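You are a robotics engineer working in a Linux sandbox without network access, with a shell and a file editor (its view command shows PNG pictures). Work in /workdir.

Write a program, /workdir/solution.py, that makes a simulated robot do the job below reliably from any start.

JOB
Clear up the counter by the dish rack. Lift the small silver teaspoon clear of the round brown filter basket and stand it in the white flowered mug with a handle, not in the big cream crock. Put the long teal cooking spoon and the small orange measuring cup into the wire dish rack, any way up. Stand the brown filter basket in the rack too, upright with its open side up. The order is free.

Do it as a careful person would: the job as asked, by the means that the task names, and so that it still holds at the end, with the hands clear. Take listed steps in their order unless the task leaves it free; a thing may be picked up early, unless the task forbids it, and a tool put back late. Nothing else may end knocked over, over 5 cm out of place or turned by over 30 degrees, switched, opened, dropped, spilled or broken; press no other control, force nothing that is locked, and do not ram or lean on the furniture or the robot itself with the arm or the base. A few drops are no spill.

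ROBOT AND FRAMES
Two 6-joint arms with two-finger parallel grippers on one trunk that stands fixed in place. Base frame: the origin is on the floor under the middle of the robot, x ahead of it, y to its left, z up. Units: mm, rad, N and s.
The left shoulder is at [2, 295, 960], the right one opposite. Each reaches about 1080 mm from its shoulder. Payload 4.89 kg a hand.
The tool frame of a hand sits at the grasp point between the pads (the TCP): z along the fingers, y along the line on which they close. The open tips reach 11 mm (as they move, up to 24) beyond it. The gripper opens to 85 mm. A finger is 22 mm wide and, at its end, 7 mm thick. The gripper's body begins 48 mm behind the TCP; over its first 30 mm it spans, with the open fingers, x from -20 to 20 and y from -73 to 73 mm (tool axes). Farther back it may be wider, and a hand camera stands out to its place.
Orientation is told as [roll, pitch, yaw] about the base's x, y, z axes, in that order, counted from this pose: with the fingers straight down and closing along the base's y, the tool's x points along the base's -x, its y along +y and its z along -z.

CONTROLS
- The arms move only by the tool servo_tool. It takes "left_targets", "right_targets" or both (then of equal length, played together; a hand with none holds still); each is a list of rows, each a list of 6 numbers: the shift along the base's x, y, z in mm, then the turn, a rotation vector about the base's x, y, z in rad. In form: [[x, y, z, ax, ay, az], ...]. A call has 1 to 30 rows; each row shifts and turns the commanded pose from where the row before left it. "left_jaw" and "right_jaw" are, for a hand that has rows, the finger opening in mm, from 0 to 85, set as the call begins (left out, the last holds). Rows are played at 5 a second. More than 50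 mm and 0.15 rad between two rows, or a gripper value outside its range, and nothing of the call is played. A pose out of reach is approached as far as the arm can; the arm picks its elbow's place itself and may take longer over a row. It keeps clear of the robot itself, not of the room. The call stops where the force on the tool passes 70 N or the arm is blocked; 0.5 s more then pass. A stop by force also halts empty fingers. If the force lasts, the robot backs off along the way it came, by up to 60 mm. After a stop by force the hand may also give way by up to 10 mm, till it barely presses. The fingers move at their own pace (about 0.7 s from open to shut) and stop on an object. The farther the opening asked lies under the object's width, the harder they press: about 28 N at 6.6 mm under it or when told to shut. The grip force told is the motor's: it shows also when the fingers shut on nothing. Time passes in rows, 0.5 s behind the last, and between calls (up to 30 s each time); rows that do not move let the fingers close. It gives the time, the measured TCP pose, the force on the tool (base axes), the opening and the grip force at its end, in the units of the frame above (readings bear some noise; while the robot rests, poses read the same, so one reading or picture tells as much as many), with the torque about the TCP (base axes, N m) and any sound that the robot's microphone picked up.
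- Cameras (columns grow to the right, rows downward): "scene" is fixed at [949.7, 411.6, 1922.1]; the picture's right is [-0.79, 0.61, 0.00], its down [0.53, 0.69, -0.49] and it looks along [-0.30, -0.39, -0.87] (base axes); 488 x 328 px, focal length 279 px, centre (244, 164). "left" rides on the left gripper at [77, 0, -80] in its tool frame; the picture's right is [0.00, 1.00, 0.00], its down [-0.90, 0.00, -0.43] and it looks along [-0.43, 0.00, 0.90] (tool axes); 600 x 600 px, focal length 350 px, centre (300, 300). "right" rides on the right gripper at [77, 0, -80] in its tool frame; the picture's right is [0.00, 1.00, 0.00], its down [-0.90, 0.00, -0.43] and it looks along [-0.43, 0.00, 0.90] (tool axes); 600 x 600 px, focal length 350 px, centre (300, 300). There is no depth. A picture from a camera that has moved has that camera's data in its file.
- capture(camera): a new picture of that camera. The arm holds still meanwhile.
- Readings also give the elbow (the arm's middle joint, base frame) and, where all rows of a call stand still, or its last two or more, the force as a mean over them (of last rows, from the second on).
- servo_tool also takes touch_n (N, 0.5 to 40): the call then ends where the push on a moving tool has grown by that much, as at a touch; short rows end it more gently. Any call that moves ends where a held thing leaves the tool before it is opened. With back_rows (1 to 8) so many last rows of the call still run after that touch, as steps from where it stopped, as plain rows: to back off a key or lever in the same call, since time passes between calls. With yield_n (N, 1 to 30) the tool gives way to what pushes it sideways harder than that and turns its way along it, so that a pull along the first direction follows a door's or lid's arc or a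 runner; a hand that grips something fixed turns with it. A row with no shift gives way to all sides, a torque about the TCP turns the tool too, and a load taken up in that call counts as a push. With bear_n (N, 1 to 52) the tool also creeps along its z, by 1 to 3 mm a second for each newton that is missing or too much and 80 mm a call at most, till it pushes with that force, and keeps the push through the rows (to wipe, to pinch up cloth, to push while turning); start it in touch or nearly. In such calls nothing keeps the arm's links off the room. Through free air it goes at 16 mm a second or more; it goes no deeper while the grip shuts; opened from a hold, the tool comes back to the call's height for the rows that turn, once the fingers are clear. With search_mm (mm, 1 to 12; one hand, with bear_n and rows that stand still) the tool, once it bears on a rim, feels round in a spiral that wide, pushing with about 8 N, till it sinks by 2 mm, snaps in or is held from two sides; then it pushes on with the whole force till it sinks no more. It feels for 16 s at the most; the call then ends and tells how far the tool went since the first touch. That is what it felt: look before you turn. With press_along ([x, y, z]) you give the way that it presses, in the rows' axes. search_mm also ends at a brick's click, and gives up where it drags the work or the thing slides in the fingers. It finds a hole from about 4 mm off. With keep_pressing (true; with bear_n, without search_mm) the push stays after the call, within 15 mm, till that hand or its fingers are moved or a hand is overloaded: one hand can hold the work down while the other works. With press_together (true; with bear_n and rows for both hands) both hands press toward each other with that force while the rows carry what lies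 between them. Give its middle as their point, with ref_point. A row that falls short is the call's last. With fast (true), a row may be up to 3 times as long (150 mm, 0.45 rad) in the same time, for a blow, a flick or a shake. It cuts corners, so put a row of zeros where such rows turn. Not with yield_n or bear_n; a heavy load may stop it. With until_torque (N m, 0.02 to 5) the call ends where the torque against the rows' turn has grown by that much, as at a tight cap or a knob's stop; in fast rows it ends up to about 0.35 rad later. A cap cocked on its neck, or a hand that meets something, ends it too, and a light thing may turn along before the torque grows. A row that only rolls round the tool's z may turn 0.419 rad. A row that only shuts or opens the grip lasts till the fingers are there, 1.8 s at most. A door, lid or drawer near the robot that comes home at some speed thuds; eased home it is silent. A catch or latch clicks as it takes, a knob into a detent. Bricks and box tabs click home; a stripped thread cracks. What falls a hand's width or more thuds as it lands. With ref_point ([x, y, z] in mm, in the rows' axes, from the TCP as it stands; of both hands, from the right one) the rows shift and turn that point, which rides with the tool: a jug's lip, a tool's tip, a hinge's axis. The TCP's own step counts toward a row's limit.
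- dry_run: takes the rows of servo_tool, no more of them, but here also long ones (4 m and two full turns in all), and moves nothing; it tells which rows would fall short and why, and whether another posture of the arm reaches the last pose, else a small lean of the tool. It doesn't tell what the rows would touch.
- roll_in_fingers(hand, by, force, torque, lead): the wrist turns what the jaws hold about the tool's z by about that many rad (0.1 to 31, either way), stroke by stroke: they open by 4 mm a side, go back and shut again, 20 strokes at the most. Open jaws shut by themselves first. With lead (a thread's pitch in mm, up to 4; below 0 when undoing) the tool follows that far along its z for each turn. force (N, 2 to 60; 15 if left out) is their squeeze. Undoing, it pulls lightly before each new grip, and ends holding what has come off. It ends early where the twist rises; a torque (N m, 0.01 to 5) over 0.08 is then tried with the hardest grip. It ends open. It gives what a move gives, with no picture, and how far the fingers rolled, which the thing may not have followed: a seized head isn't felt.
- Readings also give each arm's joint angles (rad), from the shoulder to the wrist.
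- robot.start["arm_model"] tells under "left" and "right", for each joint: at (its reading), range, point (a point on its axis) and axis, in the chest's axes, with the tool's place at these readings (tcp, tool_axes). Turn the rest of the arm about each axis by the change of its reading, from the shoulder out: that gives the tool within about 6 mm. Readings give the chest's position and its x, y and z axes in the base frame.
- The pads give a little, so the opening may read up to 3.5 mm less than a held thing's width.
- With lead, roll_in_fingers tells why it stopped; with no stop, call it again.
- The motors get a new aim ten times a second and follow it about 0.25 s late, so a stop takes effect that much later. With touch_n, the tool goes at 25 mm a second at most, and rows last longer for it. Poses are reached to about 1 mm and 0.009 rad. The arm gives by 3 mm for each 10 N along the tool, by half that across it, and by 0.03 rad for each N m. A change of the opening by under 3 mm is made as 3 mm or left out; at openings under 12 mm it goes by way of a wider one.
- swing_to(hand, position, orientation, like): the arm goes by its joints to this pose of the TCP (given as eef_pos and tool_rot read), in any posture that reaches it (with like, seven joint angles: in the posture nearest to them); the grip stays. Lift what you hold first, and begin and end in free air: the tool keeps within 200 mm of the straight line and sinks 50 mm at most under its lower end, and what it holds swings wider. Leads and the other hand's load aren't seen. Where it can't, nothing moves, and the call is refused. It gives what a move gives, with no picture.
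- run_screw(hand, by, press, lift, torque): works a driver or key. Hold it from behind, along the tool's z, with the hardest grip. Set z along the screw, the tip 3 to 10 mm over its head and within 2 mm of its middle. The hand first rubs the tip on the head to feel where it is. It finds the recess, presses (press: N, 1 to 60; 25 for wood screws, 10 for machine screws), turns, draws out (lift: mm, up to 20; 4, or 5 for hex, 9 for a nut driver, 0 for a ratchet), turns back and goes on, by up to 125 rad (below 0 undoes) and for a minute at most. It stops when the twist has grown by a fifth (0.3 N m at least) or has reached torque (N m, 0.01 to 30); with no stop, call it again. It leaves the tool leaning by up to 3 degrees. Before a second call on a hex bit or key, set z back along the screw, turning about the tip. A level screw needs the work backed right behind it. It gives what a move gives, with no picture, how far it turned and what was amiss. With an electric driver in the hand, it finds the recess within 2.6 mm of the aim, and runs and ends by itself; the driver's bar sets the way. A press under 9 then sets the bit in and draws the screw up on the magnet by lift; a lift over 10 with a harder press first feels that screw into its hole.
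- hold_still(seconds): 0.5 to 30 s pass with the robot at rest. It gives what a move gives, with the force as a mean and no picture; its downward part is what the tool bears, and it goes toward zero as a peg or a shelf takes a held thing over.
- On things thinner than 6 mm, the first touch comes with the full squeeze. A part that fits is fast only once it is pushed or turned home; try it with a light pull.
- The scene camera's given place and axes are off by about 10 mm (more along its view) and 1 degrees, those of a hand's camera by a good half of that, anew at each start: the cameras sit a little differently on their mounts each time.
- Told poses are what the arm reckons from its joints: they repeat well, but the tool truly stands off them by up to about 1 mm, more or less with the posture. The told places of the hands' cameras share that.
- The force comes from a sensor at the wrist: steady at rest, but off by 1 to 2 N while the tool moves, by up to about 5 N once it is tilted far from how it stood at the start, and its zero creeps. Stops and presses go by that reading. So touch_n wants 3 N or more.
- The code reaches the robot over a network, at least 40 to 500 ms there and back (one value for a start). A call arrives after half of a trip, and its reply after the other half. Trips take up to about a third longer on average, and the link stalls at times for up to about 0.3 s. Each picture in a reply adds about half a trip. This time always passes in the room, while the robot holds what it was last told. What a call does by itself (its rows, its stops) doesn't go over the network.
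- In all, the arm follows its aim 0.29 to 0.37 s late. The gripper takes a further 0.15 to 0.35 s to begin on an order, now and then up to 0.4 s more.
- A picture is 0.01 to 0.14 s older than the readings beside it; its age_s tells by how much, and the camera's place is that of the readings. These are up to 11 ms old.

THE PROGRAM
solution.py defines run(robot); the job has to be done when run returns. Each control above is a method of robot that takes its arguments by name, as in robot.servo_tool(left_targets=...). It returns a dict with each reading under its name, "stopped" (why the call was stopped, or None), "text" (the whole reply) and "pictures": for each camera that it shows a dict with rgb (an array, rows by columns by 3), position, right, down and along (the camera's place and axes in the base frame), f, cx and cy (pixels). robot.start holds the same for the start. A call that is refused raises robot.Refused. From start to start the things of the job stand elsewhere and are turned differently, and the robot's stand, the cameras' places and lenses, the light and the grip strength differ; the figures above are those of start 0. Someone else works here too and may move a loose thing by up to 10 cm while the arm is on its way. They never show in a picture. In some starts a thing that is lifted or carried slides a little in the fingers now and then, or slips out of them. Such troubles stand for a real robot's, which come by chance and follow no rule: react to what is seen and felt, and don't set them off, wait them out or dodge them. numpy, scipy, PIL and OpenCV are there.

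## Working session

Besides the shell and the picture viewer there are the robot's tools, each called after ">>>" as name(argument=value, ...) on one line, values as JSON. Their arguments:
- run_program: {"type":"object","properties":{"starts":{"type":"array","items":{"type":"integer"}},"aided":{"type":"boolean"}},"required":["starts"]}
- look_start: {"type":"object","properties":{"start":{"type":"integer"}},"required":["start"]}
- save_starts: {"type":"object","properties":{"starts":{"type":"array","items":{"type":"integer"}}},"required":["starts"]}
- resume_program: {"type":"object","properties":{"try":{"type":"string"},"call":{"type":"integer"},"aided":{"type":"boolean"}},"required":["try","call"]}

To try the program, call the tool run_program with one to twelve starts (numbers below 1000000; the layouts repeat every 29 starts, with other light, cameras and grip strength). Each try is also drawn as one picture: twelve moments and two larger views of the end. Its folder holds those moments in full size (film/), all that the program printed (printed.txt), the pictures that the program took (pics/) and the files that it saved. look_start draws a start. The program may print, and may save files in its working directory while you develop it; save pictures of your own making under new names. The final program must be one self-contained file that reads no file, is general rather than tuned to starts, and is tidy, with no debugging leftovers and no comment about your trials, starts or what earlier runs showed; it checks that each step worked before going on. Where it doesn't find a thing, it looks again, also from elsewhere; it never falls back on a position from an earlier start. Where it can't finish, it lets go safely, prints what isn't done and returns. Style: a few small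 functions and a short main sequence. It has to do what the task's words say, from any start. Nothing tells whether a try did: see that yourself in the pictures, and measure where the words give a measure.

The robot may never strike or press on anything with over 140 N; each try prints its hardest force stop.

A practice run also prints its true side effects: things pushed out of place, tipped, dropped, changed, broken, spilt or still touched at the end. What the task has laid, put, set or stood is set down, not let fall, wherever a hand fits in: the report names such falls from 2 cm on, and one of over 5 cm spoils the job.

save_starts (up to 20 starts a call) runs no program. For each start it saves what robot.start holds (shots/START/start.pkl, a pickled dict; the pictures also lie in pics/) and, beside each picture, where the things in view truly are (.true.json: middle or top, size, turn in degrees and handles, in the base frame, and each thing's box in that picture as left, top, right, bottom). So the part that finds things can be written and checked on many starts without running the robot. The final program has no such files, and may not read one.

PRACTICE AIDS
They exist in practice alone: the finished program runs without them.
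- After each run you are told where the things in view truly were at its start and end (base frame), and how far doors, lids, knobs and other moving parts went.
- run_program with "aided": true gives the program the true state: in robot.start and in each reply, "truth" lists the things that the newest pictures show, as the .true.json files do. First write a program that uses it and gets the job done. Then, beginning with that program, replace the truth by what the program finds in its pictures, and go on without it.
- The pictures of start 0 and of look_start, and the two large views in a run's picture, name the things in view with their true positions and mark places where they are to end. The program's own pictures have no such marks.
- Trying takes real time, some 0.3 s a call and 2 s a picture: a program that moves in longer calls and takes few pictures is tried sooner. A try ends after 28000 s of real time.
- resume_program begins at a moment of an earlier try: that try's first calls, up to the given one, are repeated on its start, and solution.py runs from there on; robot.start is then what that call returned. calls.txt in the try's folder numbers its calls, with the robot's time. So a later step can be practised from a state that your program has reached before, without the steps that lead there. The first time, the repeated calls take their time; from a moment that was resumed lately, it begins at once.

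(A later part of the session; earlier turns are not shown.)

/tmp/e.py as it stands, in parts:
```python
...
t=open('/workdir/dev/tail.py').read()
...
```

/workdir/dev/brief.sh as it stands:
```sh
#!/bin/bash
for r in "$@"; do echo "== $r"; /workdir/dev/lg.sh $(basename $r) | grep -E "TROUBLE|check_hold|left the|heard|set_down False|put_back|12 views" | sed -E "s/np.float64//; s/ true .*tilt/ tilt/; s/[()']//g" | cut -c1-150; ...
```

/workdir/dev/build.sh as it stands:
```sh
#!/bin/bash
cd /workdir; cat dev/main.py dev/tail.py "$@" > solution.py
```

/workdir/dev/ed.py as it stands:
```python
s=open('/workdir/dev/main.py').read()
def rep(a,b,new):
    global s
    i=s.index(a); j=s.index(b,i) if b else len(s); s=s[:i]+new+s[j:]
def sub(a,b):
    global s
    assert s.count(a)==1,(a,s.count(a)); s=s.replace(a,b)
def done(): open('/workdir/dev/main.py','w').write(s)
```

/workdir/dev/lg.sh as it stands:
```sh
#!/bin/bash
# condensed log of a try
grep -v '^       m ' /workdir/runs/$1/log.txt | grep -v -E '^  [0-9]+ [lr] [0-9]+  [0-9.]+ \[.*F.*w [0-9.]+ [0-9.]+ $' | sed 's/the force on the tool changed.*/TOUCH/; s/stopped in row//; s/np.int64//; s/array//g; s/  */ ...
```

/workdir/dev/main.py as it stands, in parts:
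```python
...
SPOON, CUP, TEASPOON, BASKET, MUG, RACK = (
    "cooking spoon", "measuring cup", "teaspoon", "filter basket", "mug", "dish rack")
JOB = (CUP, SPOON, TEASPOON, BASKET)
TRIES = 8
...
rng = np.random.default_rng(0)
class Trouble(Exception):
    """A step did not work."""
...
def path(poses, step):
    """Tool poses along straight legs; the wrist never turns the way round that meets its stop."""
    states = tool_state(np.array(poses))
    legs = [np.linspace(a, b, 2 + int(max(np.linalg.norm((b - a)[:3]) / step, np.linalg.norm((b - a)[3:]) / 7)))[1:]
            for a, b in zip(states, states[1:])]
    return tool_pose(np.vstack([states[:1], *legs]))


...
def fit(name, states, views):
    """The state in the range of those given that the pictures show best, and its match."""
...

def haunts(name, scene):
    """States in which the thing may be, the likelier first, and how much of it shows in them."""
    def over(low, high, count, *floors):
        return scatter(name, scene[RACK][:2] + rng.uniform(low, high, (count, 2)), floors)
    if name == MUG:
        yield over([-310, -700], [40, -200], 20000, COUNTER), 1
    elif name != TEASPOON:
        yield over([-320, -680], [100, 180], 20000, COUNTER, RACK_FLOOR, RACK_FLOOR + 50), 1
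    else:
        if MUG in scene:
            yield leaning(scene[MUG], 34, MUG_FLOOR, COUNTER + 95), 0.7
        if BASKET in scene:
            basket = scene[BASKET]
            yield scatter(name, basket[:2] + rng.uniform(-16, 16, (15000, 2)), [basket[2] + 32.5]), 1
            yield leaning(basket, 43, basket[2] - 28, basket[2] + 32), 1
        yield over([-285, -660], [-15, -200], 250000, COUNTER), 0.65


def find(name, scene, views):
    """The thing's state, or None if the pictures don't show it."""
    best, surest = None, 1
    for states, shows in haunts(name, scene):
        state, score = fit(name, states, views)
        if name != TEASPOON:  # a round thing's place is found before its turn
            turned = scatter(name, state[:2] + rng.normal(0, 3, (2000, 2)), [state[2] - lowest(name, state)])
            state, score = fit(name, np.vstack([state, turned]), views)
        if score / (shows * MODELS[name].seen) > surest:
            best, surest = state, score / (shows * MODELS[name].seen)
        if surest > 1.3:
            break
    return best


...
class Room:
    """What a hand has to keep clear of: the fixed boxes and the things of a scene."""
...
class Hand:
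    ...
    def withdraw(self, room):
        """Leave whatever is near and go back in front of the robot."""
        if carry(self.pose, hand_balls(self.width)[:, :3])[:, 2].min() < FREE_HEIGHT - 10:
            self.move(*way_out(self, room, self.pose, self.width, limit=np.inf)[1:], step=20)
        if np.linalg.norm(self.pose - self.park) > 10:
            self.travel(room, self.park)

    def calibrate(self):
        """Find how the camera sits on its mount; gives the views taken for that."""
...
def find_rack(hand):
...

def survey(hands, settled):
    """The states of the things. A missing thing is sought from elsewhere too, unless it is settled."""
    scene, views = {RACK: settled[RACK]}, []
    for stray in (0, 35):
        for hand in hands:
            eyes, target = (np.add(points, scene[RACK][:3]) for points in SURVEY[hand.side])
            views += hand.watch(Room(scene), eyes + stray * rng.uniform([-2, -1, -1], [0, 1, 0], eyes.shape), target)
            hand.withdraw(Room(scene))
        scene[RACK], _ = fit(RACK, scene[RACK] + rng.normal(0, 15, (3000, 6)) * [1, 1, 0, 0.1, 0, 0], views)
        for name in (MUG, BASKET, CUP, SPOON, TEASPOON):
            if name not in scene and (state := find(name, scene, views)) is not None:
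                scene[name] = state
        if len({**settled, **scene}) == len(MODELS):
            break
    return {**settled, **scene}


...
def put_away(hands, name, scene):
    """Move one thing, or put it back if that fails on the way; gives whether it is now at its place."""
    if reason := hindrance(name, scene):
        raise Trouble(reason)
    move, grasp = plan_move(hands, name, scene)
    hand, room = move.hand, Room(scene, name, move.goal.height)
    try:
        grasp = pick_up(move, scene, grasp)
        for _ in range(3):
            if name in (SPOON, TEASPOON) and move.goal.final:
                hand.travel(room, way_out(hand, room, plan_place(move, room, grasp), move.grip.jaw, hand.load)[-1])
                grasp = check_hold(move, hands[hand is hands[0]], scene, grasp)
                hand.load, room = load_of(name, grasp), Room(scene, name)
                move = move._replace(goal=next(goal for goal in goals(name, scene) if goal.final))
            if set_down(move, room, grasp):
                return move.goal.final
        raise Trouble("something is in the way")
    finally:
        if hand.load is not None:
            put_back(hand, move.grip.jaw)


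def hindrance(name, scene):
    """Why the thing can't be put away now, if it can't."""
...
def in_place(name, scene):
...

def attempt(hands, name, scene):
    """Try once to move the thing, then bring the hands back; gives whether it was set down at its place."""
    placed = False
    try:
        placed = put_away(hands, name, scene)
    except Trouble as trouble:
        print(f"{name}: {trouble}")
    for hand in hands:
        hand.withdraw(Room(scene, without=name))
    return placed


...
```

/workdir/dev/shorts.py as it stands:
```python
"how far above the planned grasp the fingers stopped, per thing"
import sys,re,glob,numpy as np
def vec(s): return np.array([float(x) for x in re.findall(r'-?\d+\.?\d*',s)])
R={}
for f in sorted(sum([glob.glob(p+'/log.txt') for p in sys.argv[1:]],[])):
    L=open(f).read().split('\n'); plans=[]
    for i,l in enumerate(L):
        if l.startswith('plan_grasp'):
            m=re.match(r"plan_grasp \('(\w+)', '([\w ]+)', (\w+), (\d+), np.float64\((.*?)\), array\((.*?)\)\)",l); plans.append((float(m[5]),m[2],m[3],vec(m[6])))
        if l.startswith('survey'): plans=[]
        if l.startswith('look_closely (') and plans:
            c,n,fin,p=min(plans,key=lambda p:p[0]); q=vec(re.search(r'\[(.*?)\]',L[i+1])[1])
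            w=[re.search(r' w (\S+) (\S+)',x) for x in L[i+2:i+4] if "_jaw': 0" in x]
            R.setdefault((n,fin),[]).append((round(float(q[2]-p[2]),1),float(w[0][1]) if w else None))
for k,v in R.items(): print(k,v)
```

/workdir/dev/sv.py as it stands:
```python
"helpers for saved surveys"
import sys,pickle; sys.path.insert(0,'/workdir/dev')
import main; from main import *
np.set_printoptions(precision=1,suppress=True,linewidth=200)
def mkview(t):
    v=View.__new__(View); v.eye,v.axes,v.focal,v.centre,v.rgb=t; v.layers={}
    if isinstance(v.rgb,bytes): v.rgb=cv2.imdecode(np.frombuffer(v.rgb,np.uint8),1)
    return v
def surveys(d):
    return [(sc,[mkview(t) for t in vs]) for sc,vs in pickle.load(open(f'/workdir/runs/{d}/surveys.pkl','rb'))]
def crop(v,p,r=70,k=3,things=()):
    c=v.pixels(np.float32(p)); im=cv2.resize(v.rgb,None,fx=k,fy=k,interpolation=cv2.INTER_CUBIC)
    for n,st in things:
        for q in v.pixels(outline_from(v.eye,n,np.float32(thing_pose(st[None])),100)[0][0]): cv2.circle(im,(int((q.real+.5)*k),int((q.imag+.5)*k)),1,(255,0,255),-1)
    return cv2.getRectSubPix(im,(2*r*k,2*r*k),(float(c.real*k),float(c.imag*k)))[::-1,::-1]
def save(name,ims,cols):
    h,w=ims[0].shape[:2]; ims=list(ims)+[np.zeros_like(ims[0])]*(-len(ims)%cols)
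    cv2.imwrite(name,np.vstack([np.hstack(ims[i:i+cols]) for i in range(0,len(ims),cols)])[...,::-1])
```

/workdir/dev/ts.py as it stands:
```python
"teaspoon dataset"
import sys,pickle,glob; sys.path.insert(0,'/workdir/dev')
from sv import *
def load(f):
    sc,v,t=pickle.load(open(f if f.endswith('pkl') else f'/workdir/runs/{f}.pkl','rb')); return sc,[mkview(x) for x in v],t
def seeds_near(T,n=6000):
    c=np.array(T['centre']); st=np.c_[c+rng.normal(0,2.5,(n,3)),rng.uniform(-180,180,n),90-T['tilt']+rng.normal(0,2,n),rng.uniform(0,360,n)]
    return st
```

```bash
cd /workdir; cp dev/main.py solution.py; dev/brief.sh runs/026_* | cut -c1-170; python3 dev/shorts.py 'runs/026_*'
```

```text
== runs/026_start203
check_hold swing, -3.0,  tilt 16, [7.8, 0.7, 9.1], [14.9, 0.7, 8.2], [14.2, -0.3, 10.3] t 1.2
check_hold swing, -1.0,  tilt 74, [60.5, -1.8, 23. ], [61.5, -1.8, 18.8], [60.9, 0.7, 19.4] t 2.1
look_closely TROUBLE it is no longer where it was
pick_up TROUBLE it is no longer where it was
 teaspoon [ 823.2 -381.1 967.3 -8.2 26.9 206.9] 0.18 true [823.0, -381.0, 967.0] yaw 116.0 tilt 72
 teaspoon [ 822.3 -381.6 967.2 -7.8 28.5 205.7] 0.16 true [823.0, -381.0, 967.0] yaw 116.0 tilt 72
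== runs/026_start209
check_hold swing, -1.0,  tilt 17, [10.7, -0.8, 8.5], [15.3, -0.8, 8.5], [13.6, -0.1, 10.8] t 1.2
check_hold swing, -0.0,  tilt 73, [59.9, 0.2, 16.2], [62.7, 0.2, 12.7], [62. , -0.2, 14.2] t 1.9
 teaspoon [ 787.5 -307.4 963.3 14.6 32.1 173. ] 0.18 true [786.0, -308.0, 963.0] yaw 105.0 tilt 61 t 30.7
 teaspoon [ 788.4 -307.4 962. 15.6 30. 177.7] 0.20 true [786.0, -308.0, 963.0] yaw 105.0 tilt 61
== runs/026_start210
check_hold swing, -4.0,  tilt 14, [ 8.5, -0.4, 5.6], [14.9, -0.4, 6. ], [13.2, -0.2, 7.3] t 1.2
check_hold swing, 3.0,  tilt 75, [60.3, -0.4, 27.9], [61.8, -0.4, 20.4], [58.6, 0.4, 24.3] t 2.1
 teaspoon [ 782. -428.6 960.8 9.8 28.9 170.2] 0.26 true [780.0, -428.0, 963.0] yaw 95.0 tilt 61 t 21.6
 teaspoon [ 781.9 -428.4 961.2 10.2 29.1 172.1] 0.24 true [780.0, -428.0, 963.0] yaw 95.0 tilt 61
== runs/026_start211
 106 l 18 307.4 [ 653.1 -94.5 1036.1 -2. -2.8 -84.2] F [-0.2, -0.6, -0.9] w 0.0 17.4 9 left hand: the held thing left the tool; the comman
pick_up TROUBLE it slipped out of the fingers
check_hold swing, -0.0,  tilt 1, [8.8, 0.4, 8.1], [14. , 0.4, 7.6], [13.9, -0. , 10.3] t 1.1
check_hold swing, -0.0,  tilt 98, [61.1, 0.4, 21.3], [62. , 0.4, 19.2], [60.7, 0.3, 21.4] t 2.0
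 teaspoon [ 802.2 -309.8 966.6 18.8 17.9 -19.3] 0.20 true [795.0, -310.0, 967.0] yaw 73.0 tilt 71 t 21.8
 teaspoon [ 802.5 -309.8 965.7 19.4 17.4 -20.9] 0.20 true [795.0, -310.0, 967.0] yaw 73.0 tilt 71
== runs/026_start212
check_hold swing, -1.0,  tilt 17, [12.4, 0.2, 12.4], [14. , 0.2, 9.9], [16.2, -0.3, 6.6] t 1.2
check_hold swing, 0.0,  tilt 99, [64.4, -0.4, 12.1], [64.4, -0.4, 12.1], [58.4, 2.6, 10.1] t 2.0
 teaspoon [ 908.5 -441.1 963.6 2.2 26.7 155.4] 0.26 true [911.0, -436.0, 965.0] yaw 68.0 tilt 67 t 21.7
 teaspoon [ 908.3 -441. 964. 2.4 26.6 155.4] 0.25 true [911.0, -436.0, 965.0] yaw 68.0 tilt 67
== runs/026_start213
check_hold swing, -17.0,  tilt 8, [ 7.8, 0.1, 10.2], [15.1, 0.1, 8.7], [11. , 0.4, 9.1] t 1.2
check_hold swing, 17.0,  tilt 87, [58.3, 0. , 31.1], [63.9, 0. , 18. ], [62.4, -3.2, 35.4] t 2.3
 teaspoon [ 858.5 -141.7 966.5 89.8 90.3 180. ] 0.35 true [860.0, -141.0, 969.0] yaw 180.0 tilt 0 t 24.2
 teaspoon [ 858.1 -141.4 967.1 90. 90.2 180. ] 0.36 true [860.0, -141.0, 969.0] yaw 180.0 tilt 0 t 23.7
== runs/026_start214
check_hold swing, -1.0,  tilt 17, [11.3, 0.9, 2.7], [14. , 0.9, 4.6], [11.7, 0.3, 7.9] t 1.2
check_hold swing, -1.0,  tilt 73, [63.8, -0.7, 14.7], [63.4, -0.7, 11.3], [66.2, -1.6, 12.8] t 2.0
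look_closely TROUBLE it is no longer where it was
pick_up TROUBLE it is no longer where it was
 teaspoon [ 802.5 -410.5 964.4 2.2 24.4 206.4] 0.22 true [800.0, -413.0, 966.0] yaw 118.0 tilt 68
 teaspoon [ 802.3 -410.6 964.2 2.5 24.5 204.6] 0.22 true [800.0, -413.0, 966.0] yaw 118.0 tilt 68
== runs/026_start215
 77 l 8 228.7 [693.1 -80.3 996.3 1. -18.6 -86.7] F [0.5, 0.1, 0.9] w 0.0 30.4 7 left hand: the held thing left the tool; the comman
set_down TROUBLE it slipped out of the fingers
check_hold swing, -0.0,  tilt 18, [13.1, -0.5, 7.7], [15.6, -0.5, 7.6], [14.8, 0.3, 10.8] t 1.0
check_hold swing, 0.0,  tilt 73, [61.1, -0.9, 17.8], [62.8, -0.9, 16.8], [61.8, -1.9, 17.2] t 2.1
 teaspoon [ 807.6 -337.4 965.5 13.2 23.3 146.6] 0.27 true [805.0, -337.0, 966.0] yaw 68.0 tilt 71 t 19.8
 teaspoon [ 807.9 -337.6 965.4 12.8 23.2 145.3] 0.27 true [805.0, -337.0, 966.0] yaw 68.0 tilt 71
('measuring cup', 'True') [(2.3, 53.5), (1.6, 53.2), (1.4, 52.4), (2.3, 53.3), (1.0, 52.9), (1.7, 53.2), (1.1, 52.4), (0.9, 52.4)]
('cooking spoon', 'False') [(11.2, 11.9), (10.2, 12.0), (11.5, 12.0), (9.6, 11.8), (11.8, 12.0), (11.6, 12.1), (10.5, 12.1), (10.7, 12.0), (4.0, 12.0)]
('cooking spoon', 'True') [(1.3, 11.9), (1.8, 11.6), (-0.5, 11.5), (0.9, 11.8), (1.1, 11.8), (4.0, 11.5), (1.2, 11.7), (-0.7, 11.7), (0.7, 11.5)]
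('teaspoon', 'True') [(0.8, 14.3), (0.2, 14.4), (1.0, 14.5), (0.1, 14.4), (0.9, 14.3), (0.3, 14.3), (0.3, 14.3), (1.1, 14.3)]
('filter basket', 'True') [(1.8, 5.9), (2.1, 7.2), (1.7, 6.0), (1.5, 5.9), (0.9, 6.4), (0.4, 6.4), (1.5, 7.7), (1.5, 6.4)]
```

```bash
cd /workdir; ls runs/026_start213/*.pkl | xargs -n1 basename | tr '\n' ' '; grep -n "m teaspoon\|^survey" runs/026_start213/log.txt | tail -32 | cut -c1-150; cat > /tmp/a.py <<'E'
import sys,glob; sys.path.insert(0,'/workdir/dev')
from ts import *
f=sorted(glob.glob('/workdir/runs/026_start213/survey*.pkl'))[4]; print(f)
sc,views,T=load(f); print(T.get(TEASPOON))
save('/tmp/a.png',[crop(v,sc[MUG][:3]+[0,0,25],r=65,k=3) for v in views[-3:]],3)
E
python3 /tmp/a.py
```

```text
close02.pkl close04.pkl close06.pkl close09.pkl close12.pkl overmug07.pkl overmug10.pkl survey01.pkl survey03.pkl survey05.pkl survey08.pkl survey11.pkl survey13.pkl survey14.pkl survey15.pkl 251:       m teaspoon 12 [ 719.5 -444.5  972.3] [-0.38, 0.05, 0.92] 0.07
252:       m teaspoon 12 [ 875.  -135.   968.3] [0.99, 0.14, 0.04] 0.02
253:       m teaspoon 12 [ 822.5 -148.2  952.7] [-0.62, -0.18, 0.76] 0.19
254:       m teaspoon 12 [ 816.3 -122.9  897.4] [-0.05, -1.0, -0.03] 0.06
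255:survey #11 6 views
298:       m teaspoon 6 [ 772.8 -458.5  965.7] [0.22, 0.18, 0.96] 0.07
299:       m teaspoon 6 [845.3  57.1 978.8] [0.84, 0.53, -0.05] 0.06
300:       m teaspoon 6 [798.7 100.  954.9] [-0.53, -0.02, 0.85] 0.09
301:       m teaspoon 6 [ 779.8 -449.6  897. ] [-1.0, -0.08, -0.05] 0.08
311:       m teaspoon 12 [ 716.7 -442.6  980. ] [-0.4, -0.25, 0.88] 0.1
312:       m teaspoon 12 [844.4  57.9 979.5] [0.85, 0.53, -0.05] 0.05
313:       m teaspoon 12 [785.5  81.9 966.5] [-0.62, -0.3, 0.73] 0.21
314:       m teaspoon 12 [ 727.7 -123.2  899.3] [-0.05, -1.0, 0.02] 0.05
315:survey #13 6 views
338:       m teaspoon 6 [ 762.3 -448.5  975.8] [0.21, 0.12, 0.97] 0.09
339:       m teaspoon 6 [848.4  90.2 973.3] [-0.67, -0.74, 0.04] 0.06
340:       m teaspoon 6 [781.9  89.8 974.8] [-0.59, -0.38, 0.71] 0.13
341:       m teaspoon 6 [ 816.9 -452.1  896.7] [-0.95, 0.31, 0.01] 0.07
351:       m teaspoon 12 [ 718.4 -444.6  973.9] [-0.41, -0.27, 0.87] 0.08
352:       m teaspoon 12 [842.6  94.7 974.2] [-0.74, -0.67, 0.05] 0.08
353:       m teaspoon 12 [783.9  81.8 962. ] [-0.5, -0.51, 0.7] 0.2
354:       m teaspoon 12 [ 729.8 -122.9  896. ] [-0.04, -1.0, -0.04] 0.05
355:survey #14 6 views
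378:       m teaspoon 6 [ 732.5 -421.5  971.6] [0.22, 0.3, 0.93] 0.09
379:       m teaspoon 6 [846.9  57.1 980.1] [0.83, 0.56, -0.05] 0.04
380:       m teaspoon 6 [784.   74.7 964. ] [-0.62, 0.15, 0.77] 0.1
381:       m teaspoon 6 [ 780.2 -449.4  897.5] [-1.0, -0.06, -0.05] 0.09
391:       m teaspoon 12 [ 716.9 -442.2  980.3] [-0.42, -0.24, 0.87] 0.1
392:       m teaspoon 12 [842.4  59.9 976.7] [0.86, 0.5, -0.05] 0.04
393:       m teaspoon 12 [792.1  77.8 962.1] [-0.64, -0.38, 0.67] 0.19
394:       m teaspoon 12 [ 729.2 -123.2  899. ] [-0.02, -1.0, -0.0] 0.05
395:survey #15 6 views
/workdir/runs/026_start213/survey11.pkl
{'name': 'teaspoon', 'centre': [768.0, -453.0, 969.0], 'size': [28.0, 135.0, 8.0], 'yaw': 168.0, 'tilt': 85, 'foot_top_z': [901.0, 1038.0]}
```

View /tmp/a.png

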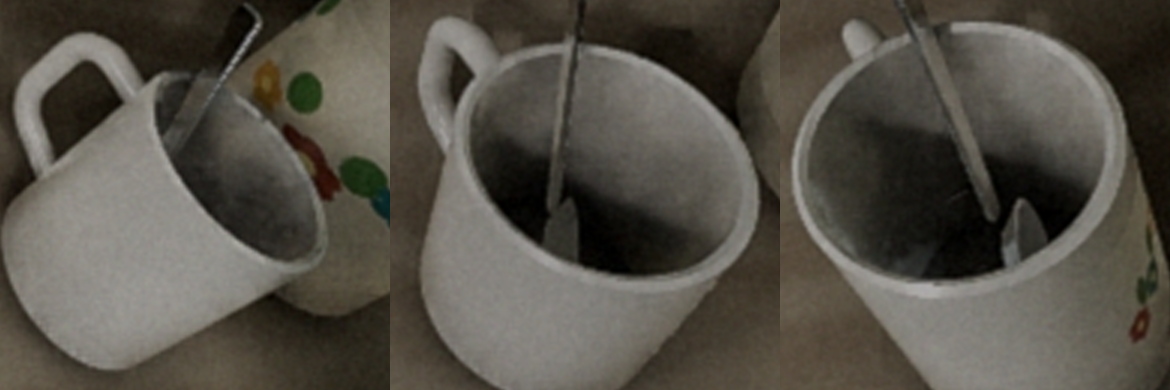

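```bash
cd /workdir; cat > dev/hs.py <<'E'
"scores of each teaspoon haunt over saved surveys"
import sys,glob,pickle,os; sys.path.insert(0,'/workdir/dev')
from ts import *
fs=[f for f in sorted(glob.glob('/workdir/runs/0[12]*/survey[0-9]*.pkl')) if f.split('/')[3][:3]>='013']
out=[]
for f in fs:
    sc,v,T=pickle.load(open(f,'rb')); t=T.get(TEASPOON)
    if not t or MUG not in sc or BASKET not in sc: continue
    c=np.array(t['centre'])
    kind='mug' if np.linalg.norm((c-sc[MUG][:3])[:2])<35 and c[2]>940 else 'counter' if c[2]<925 else 'on' if t['tilt']<12 else 'in'
    out.append((f,kind,len(v)))
from collections import Counter
print(Counter((k,n) for f,k,n in out)); pickle.dump(out,open('/tmp/hs.pkl','wb'))
E
python3 dev/hs.py; cat > dev/hs2.py <<'E'
import sys,glob,pickle,os; sys.path.insert(0,'/workdir/dev')
from ts import *
L=[x for x in pickle.load(open('/tmp/hs.pkl','rb')) if x[1]!='on'][int(sys.argv[1])::2]
def anyspin(s): s=s.copy(); s[::2,5]=rng.uniform(-180,180,len(s[::2])); return s
for f,kind,n in L:
    sc,views,T=load(f); c=np.array(T[TEASPOON]['centre']); H=haunts(TEASPOON,sc); m,on,lean=[next(H)[0] for _ in range(3)]
    r=[fit(TEASPOON,s,views) for s in (m,anyspin(m),on,lean)]
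    print(kind.ljust(7),f[14:].ljust(28),n,' '.join(f"{s:.2f}{'*' if np.linalg.norm(q[:3]-c)<13 else ' '}" for q,s in r),int(r[1][0][5]),flush=True)
E
(OMP_NUM_THREADS=1 python3 dev/hs2.py 0 > /tmp/h0.txt & OMP_NUM_THREADS=1 python3 dev/hs2.py 1 > /tmp/h1.txt; wait); sort /tmp/h0.txt /tmp/h1.txt
```

```text
Counter({('on', 6): 146, ('mug', 6): 78, ('counter', 6): 15, ('counter', 12): 2, ('in', 6): 2})
counter 014_start103/survey11.pkl    12 0.16  0.18  0.07  0.22  -65
counter 014_start103/survey13.pkl    6 0.11  0.11  0.05  0.14  114
counter 014_start103/survey15.pkl    6 0.08  0.11  0.05  0.15  -47
counter 014_start103/survey17.pkl    6 0.08  0.10  0.05  0.14  -102
counter 014_start103/survey19.pkl    6 0.09  0.10  0.05  0.14  -34
counter 014_start106/survey11.pkl    12 0.11  0.11  0.07  0.20  176
counter 014_start106/survey13.pkl    6 0.06  0.12  0.03  0.12  -115
counter 014_start107/survey11.pkl    6 0.08  0.12  0.04  0.18  -107
counter 019_start104/survey03.pkl    6 0.07  0.07  0.07  0.18  -152
counter 019_start104/survey05.pkl    6 0.07  0.11  0.08  0.18  128
counter 019_start104/survey07.pkl    6 0.07  0.07  0.07  0.17  184
counter 019_start104/survey09.pkl    6 0.07  0.08  0.04  0.18  -63
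counter 019_start104/survey11.pkl    6 0.10  0.08  0.04  0.15  -53
counter 019_start104/survey14.pkl    6 0.07  0.07  0.02  0.16  -4
counter 019_start104/survey16.pkl    6 0.07  0.07  0.05  0.15  185
counter 020_start107/survey01.pkl    6 0.08  0.10  0.09  0.17  100
counter 020_start107/survey03.pkl    6 0.08  0.09  0.07  0.16  -107
in      014_start104/survey11.pkl    6 0.07  0.07  0.09  0.32* -175
in      019_start104/survey01.pkl    6 0.07  0.12  0.10  0.30* -73
mug     013_start0/survey12.pkl      6 0.21* 0.21* 0.01  0.15  173
mug     013_start0/survey14.pkl      6 0.23* 0.23* 0.07  0.14  172
mug     013_start10/survey08.pkl     6 0.25* 0.25* 0.05  0.15  -179
mug     013_start10/survey10.pkl     6 0.26* 0.26* 0.05  0.21  177
mug     013_start10/survey11.pkl     6 0.26* 0.26* 0.06  0.16  179
mug     013_start10/survey12.pkl     6 0.26* 0.26* 0.07  0.16  179
mug     013_start10/survey13.pkl     6 0.24* 0.24* 0.05  0.20  177
mug     013_start10/survey14.pkl     6 0.26* 0.26* 0.05  0.17  176
mug     013_start11/survey16.pkl     6 0.23* 0.23* 0.07  0.17  183
mug     013_start11/survey18.pkl     6 0.23* 0.23* 0.05  0.09  182
mug     013_start16/survey08.pkl     6 0.28* 0.28* 0.00  0.15  148
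mug     013_start16/survey11.pkl     6 0.29* 0.29* 0.03  0.10  170
mug     013_start16/survey13.pkl     6 0.30* 0.30* 0.04  0.10  171
mug     013_start16/survey15.pkl     6 0.29* 0.29* 0.03  0.10  168
mug     013_start16/survey17.pkl     6 0.30* 0.30* 0.03  0.10  167
mug     013_start16/survey18.pkl     6 0.31* 0.31* 0.04  0.10  171
mug     013_start16/survey19.pkl     6 0.28* 0.28* 0.04  0.11  170
mug     013_start16/survey20.pkl     6 0.30* 0.30* 0.03  0.10  172
mug     013_start16/survey21.pkl     6 0.29* 0.29* 0.03  0.10  166
mug     013_start16/survey22.pkl     6 0.28* 0.28* 0.03  0.11  168
mug     013_start2/survey08.pkl      6 0.31* 0.31* 0.08  0.20  149
mug     013_start2/survey09.pkl      6 0.32* 0.32* 0.08  0.17  148
mug     013_start2/survey10.pkl      6 0.32* 0.32* 0.07  0.18  148
mug     013_start2/survey12.pkl      6 0.32* 0.32* 0.08  0.18  150
mug     013_start2/survey15.pkl      6 0.25* 0.25* 0.04  0.15  154
mug     013_start2/survey17.pkl      6 0.24* 0.24* 0.04  0.12  154
mug     013_start9/survey08.pkl      6 0.20* 0.20* 0.06  0.15  163
mug     013_start9/survey10.pkl      6 0.20* 0.20* 0.06  0.15  167
mug     013_start9/survey13.pkl      6 0.19* 0.17* 0.05  0.17  148
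mug     013_start9/survey14.pkl      6 0.16* 0.16* 0.04  0.12  158
mug     013_start9/survey15.pkl      6 0.18* 0.18* 0.03  0.09  177
mug     013_start9/survey17.pkl      6 0.16* 0.18* 0.04  0.09  177
mug     014_start103/survey22.pkl    6 0.38* 0.38* 0.05  0.12  41
mug     014_start103/survey24.pkl    6 0.39* 0.39* 0.07  0.16  42
mug     014_start103/survey26.pkl    6 0.42* 0.42* 0.07  0.14  40
mug     019_start104/survey19.pkl    6 0.30* 0.30* 0.05  0.15  -6
mug     020_start107/survey06.pkl    6 0.34* 0.34* 0.08  0.17  179
mug     020_start107/survey08.pkl    6 0.32* 0.32* 0.07  0.12  179
mug     021_start110/survey11.pkl    6 0.25* 0.25* 0.01  0.16  164
mug     021_start110/survey13.pkl    6 0.24* 0.24* 0.09  0.09  165
mug     021_start111/survey11.pkl    6 0.36* 0.36* 0.05  0.16  -140
mug     021_start111/survey13.pkl    6 0.36* 0.37* 0.03  0.07  -139
mug     021_start111/survey15.pkl    6 0.35* 0.35* 0.04  0.11  -142
mug     021_start112/survey11.pkl    6 0.34* 0.34* 0.07  0.17  192
mug     021_start112/survey13.pkl    6 0.36* 0.36* 0.06  0.09  191
mug     021_start113/survey11.pkl    6 0.38* 0.38* 0.06  0.17  191
mug     021_start113/survey13.pkl    6 0.37* 0.37* 0.04  0.15  192
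mug     021_start114/survey11.pkl    6 0.25* 0.25* 0.03  0.17  158
mug     021_start114/survey13.pkl    6 0.21* 0.21* 0.03  0.08  160
mug     021_start115/survey11.pkl    6 0.30* 0.30* 0.00  0.16  190
mug     021_start115/survey13.pkl    6 0.29* 0.29* 0.06  0.15  188
mug     022_start10/survey01.pkl     6 0.26* 0.26* 0.05  0.12  177
mug     022_start10/survey03.pkl     6 0.26* 0.26* 0.04  0.09  -179
mug     022_start10/survey05.pkl     6 0.24* 0.24* 0.07  0.09  -179
mug     023_start117/survey11.pkl    6 0.24* 0.24* 0.03  0.17  204
mug     023_start117/survey13.pkl    6 0.24* 0.24* 0.05  0.16  -155
mug     023_start123/survey11.pkl    6 0.21* 0.21* 0.05  0.19  178
mug     023_start123/survey13.pkl    6 0.21* 0.21* 0.06  0.09  178
mug     026_start203/survey11.pkl    6 0.19* 0.19* 0.06  0.16  -153
mug     026_start203/survey13.pkl    6 0.18* 0.18* 0.05  0.14  -149
mug     026_start203/survey15.pkl    6 0.13* 0.16* 0.05  0.16  -148
mug     026_start209/survey11.pkl    6 0.18* 0.18* 0.03  0.16  174
mug     026_start209/survey13.pkl    6 0.20* 0.20* 0.07  0.07  178
mug     026_start210/survey11.pkl    6 0.26* 0.26* 0.00  0.19  170
mug     026_start210/survey13.pkl    6 0.24* 0.24* 0.07  0.12  171
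mug     026_start211/survey13.pkl    6 0.20* 0.20* 0.06  0.13  -20
mug     026_start211/survey15.pkl    6 0.20* 0.20* 0.07  0.10  -20
mug     026_start212/survey11.pkl    6 0.26* 0.26* 0.08  0.16  155
mug     026_start212/survey13.pkl    6 0.25* 0.25* 0.05  0.08  155
mug     026_start213/survey11.pkl    6 0.11* 0.12* 0.03  0.17  -101
mug     026_start213/survey13.pkl    6 0.11  0.09  0.07  0.24  129
mug     026_start213/survey14.pkl    6 0.12  0.12  0.09  0.14  -2
mug     026_start213/survey15.pkl    6 0.08  0.08  0.08  0.19  172
mug     026_start214/survey11.pkl    6 0.20* 0.21* 0.05  0.14  -152
mug     026_start214/survey13.pkl    6 0.22* 0.22* 0.07  0.11  -153
mug     026_start214/survey15.pkl    6 0.22* 0.22* 0.05  0.11  -152
mug     026_start215/survey13.pkl    6 0.27* 0.27* 0.05  0.15  147
mug     026_start215/survey15.pkl    6 0.27* 0.27* 0.06  0.09  146
```

```bash
cd /workdir; grep -B12 -A3 "pick_up TROUBLE it slipped" runs/026_start211/log.txt | grep -v "   m " | cut -c1-230; grep "     cooking spoon \[" runs/026_start211/log.txt runs/026_start215/log.txt | cut -c1-170 | head -12; echo; grep -h "     teaspoon \[.*tilt 0" runs/02[1356]_*/log.txt | sed 's/.*\] \(0\.[0-9]*\) true.*/\1/' | sort | uniq -c | tr '\n' ';'
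```

```text
     teaspoon [ 808.4 -142.7  970.5   91.1   90.   180. ] 0.35 true [810.0, -141.0, 969.0] yaw 180.0 tilt 0 t 23.7
plan_grasp ('left', 'cooking spoon', True, 21, np.float64(79.0), array([652.9, -94.9, 929.3,   0. ,   0. , -84.1])) t 8.2
  99 l 1 {'left_jaw': 21} 288.4 [ 480.   309.8 1229.9    0.1  -10.1    0. ] F [-0.6, -0.6, -0.7] w 20.7 0.1 
  100 l 16  292.4 [ 653.   -94.8 1070.1   -0.1    0.1  -84.3] F [-0.6, -0.3, -0.7] w 20.7 0.1 
  101 l 13 {'touch_n': 7} 297.0 [654.1 -94.9 974.2   0.3  -0.1 -84.2] F [0.0, -0.2, 0.3] w 20.7 0.0 
saved close 6
look_closely (array([-1. , -0.1, -0. ]), ' true [652.0, -81.0, 918.0] yaw -174.0 tilt 9') t 0.2
  103 l 22 {'touch_n': 4} 302.6 [651.5 -94.8 930.2  -0.1   0.1 -84.2] F [-0.1, -1.0, 0.1] w 20.7 0.0 
  104 l 1  303.6 [651.3 -94.8 929.6  -0.1   0.1 -84.2] F [0.0, -0.5, 0.1] w 20.7 0.0 
  105 l 1 {'left_jaw': 0} 305.0 [651.3 -94.8 929.5  -0.1   0.1 -84.2] F [-0.1, -0.6, -0.3] w 11.8 21.9 
  106 l 18  307.4 [ 653.1  -94.5 1036.1   -2.    -2.8  -84.2] F [-0.2, -0.6, -0.9] w 0.0 17.4 stopped in row 9 (left hand): the held thing left the tool; the comman
pick_up TROUBLE it slipped out of the fingers
  107 l 5  309.3 [ 653.1  -94.6 1081.5   -2.1   -2.8  -84.2] F [-0.4, -0.6, -0.9] w 0.0 17.9 
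  108 l 16  313.3 [ 479.   309.8 1229.9    0.   -10.     0.1] F [0.2, -0.9, -0.5] w 0.0 18.1 
  109 l 9  315.9 [ 690.   249.5 1200.7  -23.   -15.7   -2. ] F [-0.8, -0.8, -1.3] w 0.0 18.0 
runs/026_start211/log.txt:     cooking spoon [644.3  96.7 911.   92.9  91.4 180. ] 0.66 true [645.0, 97.0, 911.0] yaw -177.0 tilt 0
runs/026_start211/log.txt:     cooking spoon [644.3  96.6 911.2  93.   91.3 180. ] 0.66 true [645.0, 97.0, 911.0] yaw -177.0 tilt 0
runs/026_start211/log.txt:     cooking spoon [651.4 -80.1 920.4  95.9  81.7 180. ] 0.71 true [652.0, -81.0, 918.0] yaw -174.0 tilt 9
runs/026_start211/log.txt:     cooking spoon [652.2 -62.6 922.5  95.   80.3 180. ] 0.72 true [653.0, -63.0, 921.0] yaw -175.0 tilt 10
runs/026_start211/log.txt:     cooking spoon [ 841.7  202.4  917.8 -173.    89.3  180. ] 0.55 true [839.0, 204.0, 919.0] yaw -83.0 tilt 10
runs/026_start211/log.txt:     cooking spoon [ 842.1  202.7  917.5 -172.8   89.   180. ] 0.55 true [839.0, 204.0, 919.0] yaw -83.0 tilt 10
runs/026_start211/log.txt:     cooking spoon [ 842.   202.3  917.5 -172.9   89.2  180. ] 0.54 true [839.0, 204.0, 919.0] yaw -83.0 tilt 10
runs/026_start215/log.txt:     cooking spoon [695.2  97.6 911.   92.9  91.4 180. ] 0.72 true [695.0, 97.0, 911.0] yaw -177.0 tilt 0
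runs/026_start215/log.txt:     cooking spoon [695.1  97.3 911.2  92.9  91.5 180. ] 0.72 true [695.0, 97.0, 911.0] yaw -177.0 tilt 0
runs/026_start215/log.txt:     cooking spoon [704.7  -4.5 918.4  93.5  94.2 180. ] 0.53 true [705.0, -3.0, 920.0] yaw -178.0 tilt 28
runs/026_start215/log.txt:     cooking spoon [700.6 -89.1 919.3  92.5  82.3 180. ] 0.75 true [701.0, -90.0, 917.0] yaw -178.0 tilt 8
runs/026_start215/log.txt:     cooking spoon [ 895.6  201.   918.6 -172.6   90.4  180. ] 0.57 true [894.0, 202.0, 919.0] yaw -83.0 tilt 0

      2 0.27;      7 0.29;      4 0.30;      4 0.31;      7 0.32;      5 0.33;      8 0.34;      9 0.35;     14 0.36;     13 0.37;      6 0.38;      4 0.39;      6 0.40;      1 0.41;      1 0.42;      1 0.43;
```

```bash
cd /workdir; cat > /tmp/e.py <<'E'
import sys; sys.path.insert(0,'/workdir/dev')
import ed; from ed import *
sub("def haunts(name, scene):","def haunts(name, scene, placed):")
sub("        if BASKET in scene:\n            basket","        if BASKET in scene and not placed:\n            basket")
sub("def find(name, scene, views):","def find(name, scene, views, placed=False):")
sub("in haunts(name, scene):","in haunts(name, scene, placed):")
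rep("def survey(","    for stray in",'''def survey(hands, before, placed):
    """The states of the things. A missing thing is sought from elsewhere too, unless it was seen at its place."""
    settled = {name: before[name] for name in placed if in_place(name, before)}
    scene, views = {RACK: before[RACK]}, []
''')
sub("(state := find(name, scene, views))","(state := find(name, scene, views, name in placed))")
sub('''    if reason := hindrance(name, scene):
        raise Trouble(reason)
''','')
rep("def attempt(",None,'''def attempt(hands, name, scene, placed):
    """Try once to move the thing, note in placed whether it was set down at its place, and bring the hands back."""
    placed.discard(name)
    try:
        if put_away(hands, name, scene):
            placed.add(name)
    except Trouble as trouble:
        print(f"{name}: {trouble}")
    for hand in hands:
        hand.withdraw(Room(scene, without=name))


def run(robot):
    hands = [Hand(robot, "left"), Hand(robot, "right")]
    todo, placed, tries = list(JOB), set(), dict.fromkeys(JOB, 0)
    try:
        scene = {RACK: find_rack(hands[0])}
        hands[1].calibrate()
        while True:
            scene = survey(hands, scene, placed)
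            todo = [name for name in JOB if name not in placed or not in_place(name, scene)]
            choices = [name for name in todo if tries[name] < TRIES]
            if not choices:
                break
            name = min(choices, key=lambda name: (bool(hindrance(name, scene)), tries[name] // 4))
            if reason := hindrance(name, scene):
                tries[name] += 4
                print(f"{name}: {reason}")
            else:
                tries[name] += 1
                attempt(hands, name, scene, placed)
    except (Trouble, robot.Refused) as trouble:
        print(f"stopped: {trouble}")
    print("not done: " + ", ".join(todo) if todo else "done")
''')
done()
E
python3 /tmp/e.py; awk 'length>120' dev/main.py | wc -l; sed -n '/^def survey/,/^def look_closely/p' dev/main.py; sed -i 's/H=haunts(TEASPOON,sc)/H=haunts(TEASPOON,sc,False)/' dev/hs2.py
```

```text
0
def survey(hands, before, placed):
    """The states of the things. A missing thing is sought from elsewhere too, unless it was seen at its place."""
    settled = {name: before[name] for name in placed if in_place(name, before)}
    scene, views = {RACK: before[RACK]}, []
    for stray in (0, 35):
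        for hand in hands:
            eyes, target = (np.add(points, scene[RACK][:3]) for points in SURVEY[hand.side])
            views += hand.watch(Room(scene), eyes + stray * rng.uniform([-2, -1, -1], [0, 1, 0], eyes.shape), target)
            hand.withdraw(Room(scene))
        scene[RACK], _ = fit(RACK, scene[RACK] + rng.normal(0, 15, (3000, 6)) * [1, 1, 0, 0.1, 0, 0], views)
        for name in (MUG, BASKET, CUP, SPOON, TEASPOON):
            if name not in scene and (state := find(name, scene, views, name in placed)) is not None:
                scene[name] = state
        if len({**settled, **scene}) == len(MODELS):
            break
    return {**settled, **scene}


def look_closely(hand, name, state):
```

```bash
cd /workdir; cp dev/main.py dev/main_v8.py; dev/build.sh
```

```text
(no output)
```

>>> run_program(starts=[216,217,218,219,220,221,222,223], aided=true)

```text
start 216: the program ran to its end; ended at 584 s after 194 calls; force stops 0; side effects: none; picture: runs/027_start216/film.png
truly, at the start (base frame, mm): teaspoon middle [860.0, -192.0, 969.0], turned 180.0 degrees; mug middle [811.0, -469.0, 948.0], turned 109.0 degrees; cooking spoon middle [695.0, 47.0, 911.0], turned -177.0 degrees; dish rack top [905.0, 85.0, 911.0], turned 180.0 degrees; coffee filter basket middle [860.0, -190.0, 933.0], turned 180.0 degrees; quarter cup measure middle [708.0, -218.0, 918.0], turned 1.0 degrees
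truly, at the end (base frame, mm): teaspoon middle [831.0, -495.0, 966.0], turned 44.0 degrees; mug middle [811.0, -469.0, 948.0], turned 109.0 degrees; cooking spoon middle [893.0, 148.0, 919.0], turned -83.0 degrees; dish rack top [905.0, 85.0, 911.0], turned 180.0 degrees; coffee filter basket middle [825.0, 26.0, 945.0], turned 175.0 degrees; quarter cup measure middle [914.0, 74.0, 930.0], turned 0.0 degrees
truly, parts that move: glass cupboard left door turns from 0 (shut) to 95 (open) degrees: 0 at the start, 0 to 0 on the way, 0 at the end; glass cupboard right door turns from 0 (shut) to 95 (open) degrees: 0 at the start, 0 to 0 on the way, 0 at the end
done

start 217: the program ran to its end; ended at 700 s after 238 calls; force stops 0; side effects: cooking spoon was dropped, not set down; cooking spoon was let fall 17 cm into its place; picture: runs/027_start217/film.png
truly, at the start (base frame, mm): teaspoon middle [860.0, -92.0, 969.0], turned 180.0 degrees; mug middle [724.0, -396.0, 948.0], turned -172.0 degrees; cooking spoon middle [695.0, 147.0, 911.0], turned -177.0 degrees; dish rack top [905.0, 185.0, 911.0], turned 180.0 degrees; coffee filter basket middle [860.0, -90.0, 933.0], turned 180.0 degrees; quarter cup measure middle [714.0, -154.0, 918.0], turned 5.0 degrees
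truly, at the end (base frame, mm): mug middle [724.0, -396.0, 948.0], turned -172.0 degrees; cooking spoon middle [891.0, 248.0, 919.0], turned -83.0 degrees; dish rack top [905.0, 185.0, 911.0], turned 180.0 degrees; coffee filter basket middle [830.0, 127.0, 945.0], turned 146.0 degrees; quarter cup measure middle [908.0, 175.0, 930.0], turned 63.0 degrees; peppercorns jar middle [665.0, -570.0, 943.0], turned -150.0 degrees
truly, parts that move: glass cupboard left door turns from 0 (shut) to 95 (open) degrees: 0 at the start, 0 to 0 on the way, 0 at the end
cooking spoon: it slipped out of the fingers
filter basket: it is no longer where it was
done

start 218: the program ran to its end; ended at 583 s after 194 calls; force stops 0; side effects: none; picture: runs/027_start218/film.png
truly, at the start (base frame, mm): teaspoon middle [860.0, -92.0, 969.0], turned 180.0 degrees; mug middle [812.0, -269.0, 948.0], turned 40.0 degrees; cooking spoon middle [695.0, 147.0, 911.0], turned -177.0 degrees; dish rack top [905.0, 185.0, 911.0], turned 180.0 degrees; coffee filter basket middle [860.0, -90.0, 933.0], turned 180.0 degrees; quarter cup measure middle [658.0, -73.0, 918.0], turned -103.0 degrees; glass cupboard left door middle [888.0, -276.0, 1459.0], turned to 0.0 degrees (shut 0.0, open 95.0)
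truly, at the end (base frame, mm): teaspoon middle [814.0, -282.0, 965.0], turned 91.0 degrees; mug middle [812.0, -269.0, 948.0], turned 40.0 degrees; cooking spoon middle [891.0, 250.0, 919.0], turned -83.0 degrees; dish rack top [905.0, 185.0, 911.0], turned 180.0 degrees; coffee filter basket middle [827.0, 127.0, 945.0], turned 145.0 degrees; quarter cup measure middle [907.0, 175.0, 930.0], turned -23.0 degrees; peppercorns jar middle [665.0, -570.0, 943.0], turned -150.0 degrees
truly, parts that move: glass cupboard left door turns from 0 (shut) to 95 (open) degrees: 0 at the start, 0 to 0 on the way, 0 at the end
done

start 219: the program ran to its end; ended at 610 s after 213 calls; force stops 0; side effects: none; picture: runs/027_start219/film.png
truly, at the start (base frame, mm): teaspoon middle [810.0, -191.0, 969.0], turned 180.0 degrees; mug middle [645.0, -423.0, 948.0], turned -26.0 degrees; cooking spoon middle [645.0, 47.0, 911.0], turned -177.0 degrees; dish rack top [855.0, 85.0, 911.0], turned 180.0 degrees; coffee filter basket middle [810.0, -190.0, 933.0], turned 180.0 degrees; quarter cup measure middle [601.0, -222.0, 918.0], turned 85.0 degrees
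truly, at the end (base frame, mm): teaspoon middle [644.0, -414.0, 965.0], turned 101.0 degrees; mug middle [645.0, -423.0, 948.0], turned -26.0 degrees; cooking spoon middle [841.0, 149.0, 919.0], turned -84.0 degrees; dish rack top [855.0, 85.0, 911.0], turned 180.0 degrees; coffee filter basket middle [773.0, 24.0, 945.0], turned -131.0 degrees; quarter cup measure middle [863.0, 72.0, 930.0], turned 111.0 degrees; glass cupboard left door middle [838.0, -376.0, 1459.0], turned to 0.0 degrees (shut 0.0, open 95.0)
truly, parts that move: glass cupboard left door turns from 0 (shut) to 95 (open) degrees: 0 at the start, 0 to 0 on the way, 0 at the end
filter basket: it is no longer where it was
done

start 220: the program ran to its end; ended at 719 s after 214 calls; force stops 0; side effects: none; picture: runs/027_start220/film.png
truly, at the start (base frame, mm): teaspoon middle [860.0, -191.0, 969.0], turned 180.0 degrees; mug middle [698.0, -455.0, 948.0], turned 128.0 degrees; cooking spoon middle [695.0, 47.0, 911.0], turned -177.0 degrees; dish rack top [905.0, 85.0, 911.0], turned 180.0 degrees; coffee filter basket middle [860.0, -190.0, 933.0], turned 180.0 degrees; quarter cup measure middle [696.0, -187.0, 918.0], turned 170.0 degrees
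truly, at the end (base frame, mm): teaspoon middle [722.0, -467.0, 964.0], turned 92.0 degrees; mug middle [698.0, -455.0, 948.0], turned 128.0 degrees; cooking spoon middle [891.0, 153.0, 919.0], turned -83.0 degrees; dish rack top [905.0, 85.0, 911.0], turned 180.0 degrees; coffee filter basket middle [826.0, 28.0, 945.0], turned -143.0 degrees; quarter cup measure middle [912.0, 75.0, 930.0], turned -146.0 degrees
truly, parts that move: glass cupboard left door turns from 0 (shut) to 95 (open) degrees: 0 at the start, 0 to 0 on the way, 0 at the end
filter basket: it is no longer where it was
done

start 221: the program ran to its end; ended at 553 s after 194 calls; force stops 0; side effects: none; picture: runs/027_start221/film.png
truly, at the start (base frame, mm): teaspoon middle [810.0, -141.0, 969.0], turned 180.0 degrees; mug middle [772.0, -423.0, 948.0], turned -31.0 degrees; cooking spoon middle [645.0, 97.0, 911.0], turned -177.0 degrees; dish rack top [855.0, 135.0, 911.0], turned 180.0 degrees; coffee filter basket middle [810.0, -140.0, 933.0], turned 180.0 degrees; quarter cup measure middle [695.0, -124.0, 918.0], turned -53.0 degrees
truly, at the end (base frame, mm): mug middle [772.0, -423.0, 948.0], turned -31.0 degrees; cooking spoon middle [839.0, 201.0, 919.0], turned -83.0 degrees; dish rack top [855.0, 135.0, 911.0], turned 180.0 degrees; coffee filter basket middle [776.0, 79.0, 945.0], turned 158.0 degrees; quarter cup measure middle [862.0, 127.0, 930.0], turned 15.0 degrees; glass cupboard left door middle [838.0, -326.0, 1459.0], turned to 0.0 degrees (shut 0.0, open 95.0); peppercorns jar middle [615.0, -620.0, 943.0], turned -150.0 degrees
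truly, parts that move: glass cupboard left door turns from 0 (shut) to 95 (open) degrees: 0 at the start, 0 to 0 on the way, 0 at the end
done

start 222: the program ran to its end; ended at 647 s after 193 calls; force stops 0; side effects: none; picture: runs/027_start222/film.png
truly, at the start (base frame, mm): teaspoon middle [910.0, -142.0, 969.0], turned 180.0 degrees; mug middle [821.0, -362.0, 948.0], turned 139.0 degrees; cooking spoon middle [745.0, 97.0, 911.0], turned -177.0 degrees; dish rack top [955.0, 135.0, 911.0], turned 180.0 degrees; coffee filter basket middle [910.0, -140.0, 933.0], turned 180.0 degrees; quarter cup measure middle [698.0, -309.0, 918.0], turned -28.0 degrees
truly, at the end (base frame, mm): mug middle [821.0, -362.0, 948.0], turned 139.0 degrees; cooking spoon middle [939.0, 200.0, 919.0], turned -83.0 degrees; dish rack top [955.0, 135.0, 911.0], turned 180.0 degrees; coffee filter basket middle [878.0, 76.0, 945.0], turned 142.0 degrees; quarter cup measure middle [956.0, 124.0, 930.0], turned -37.0 degrees
truly, parts that move: glass cupboard left door turns from 0 (shut) to 95 (open) degrees: 0 at the start, 0 to 0 on the way, 0 at the end; towel drawer slides from 0 (shut) to 402 (open) mm: -0 at the start, -0 to -0 on the way, -0 at the end
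done

start 223: the program ran to its end; ended at 630 s after 194 calls; force stops 0; side effects: none; picture: runs/027_start223/film.png
truly, at the start (base frame, mm): teaspoon middle [860.0, -91.0, 969.0], turned 180.0 degrees; mug middle [728.0, -335.0, 948.0], turned 18.0 degrees; cooking spoon middle [695.0, 147.0, 911.0], turned -177.0 degrees; dish rack top [905.0, 185.0, 911.0], turned 180.0 degrees; coffee filter basket middle [860.0, -90.0, 933.0], turned 180.0 degrees; quarter cup measure middle [717.0, -116.0, 918.0], turned 147.0 degrees
truly, at the end (base frame, mm): teaspoon middle [722.0, -341.0, 963.0], turned 96.0 degrees; mug middle [728.0, -335.0, 948.0], turned 18.0 degrees; cooking spoon middle [890.0, 248.0, 919.0], turned -83.0 degrees; dish rack top [905.0, 185.0, 911.0], turned -180.0 degrees; coffee filter basket middle [826.0, 125.0, 945.0], turned 164.0 degrees; quarter cup measure middle [910.0, 173.0, 930.0], turned 145.0 degrees; peppercorns jar middle [665.0, -570.0, 943.0], turned -150.0 degrees
truly, parts that move: glass cupboard left door turns from 0 (shut) to 95 (open) degrees: 0 at the start, 0 to 0 on the way, 0 at the end
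done
```

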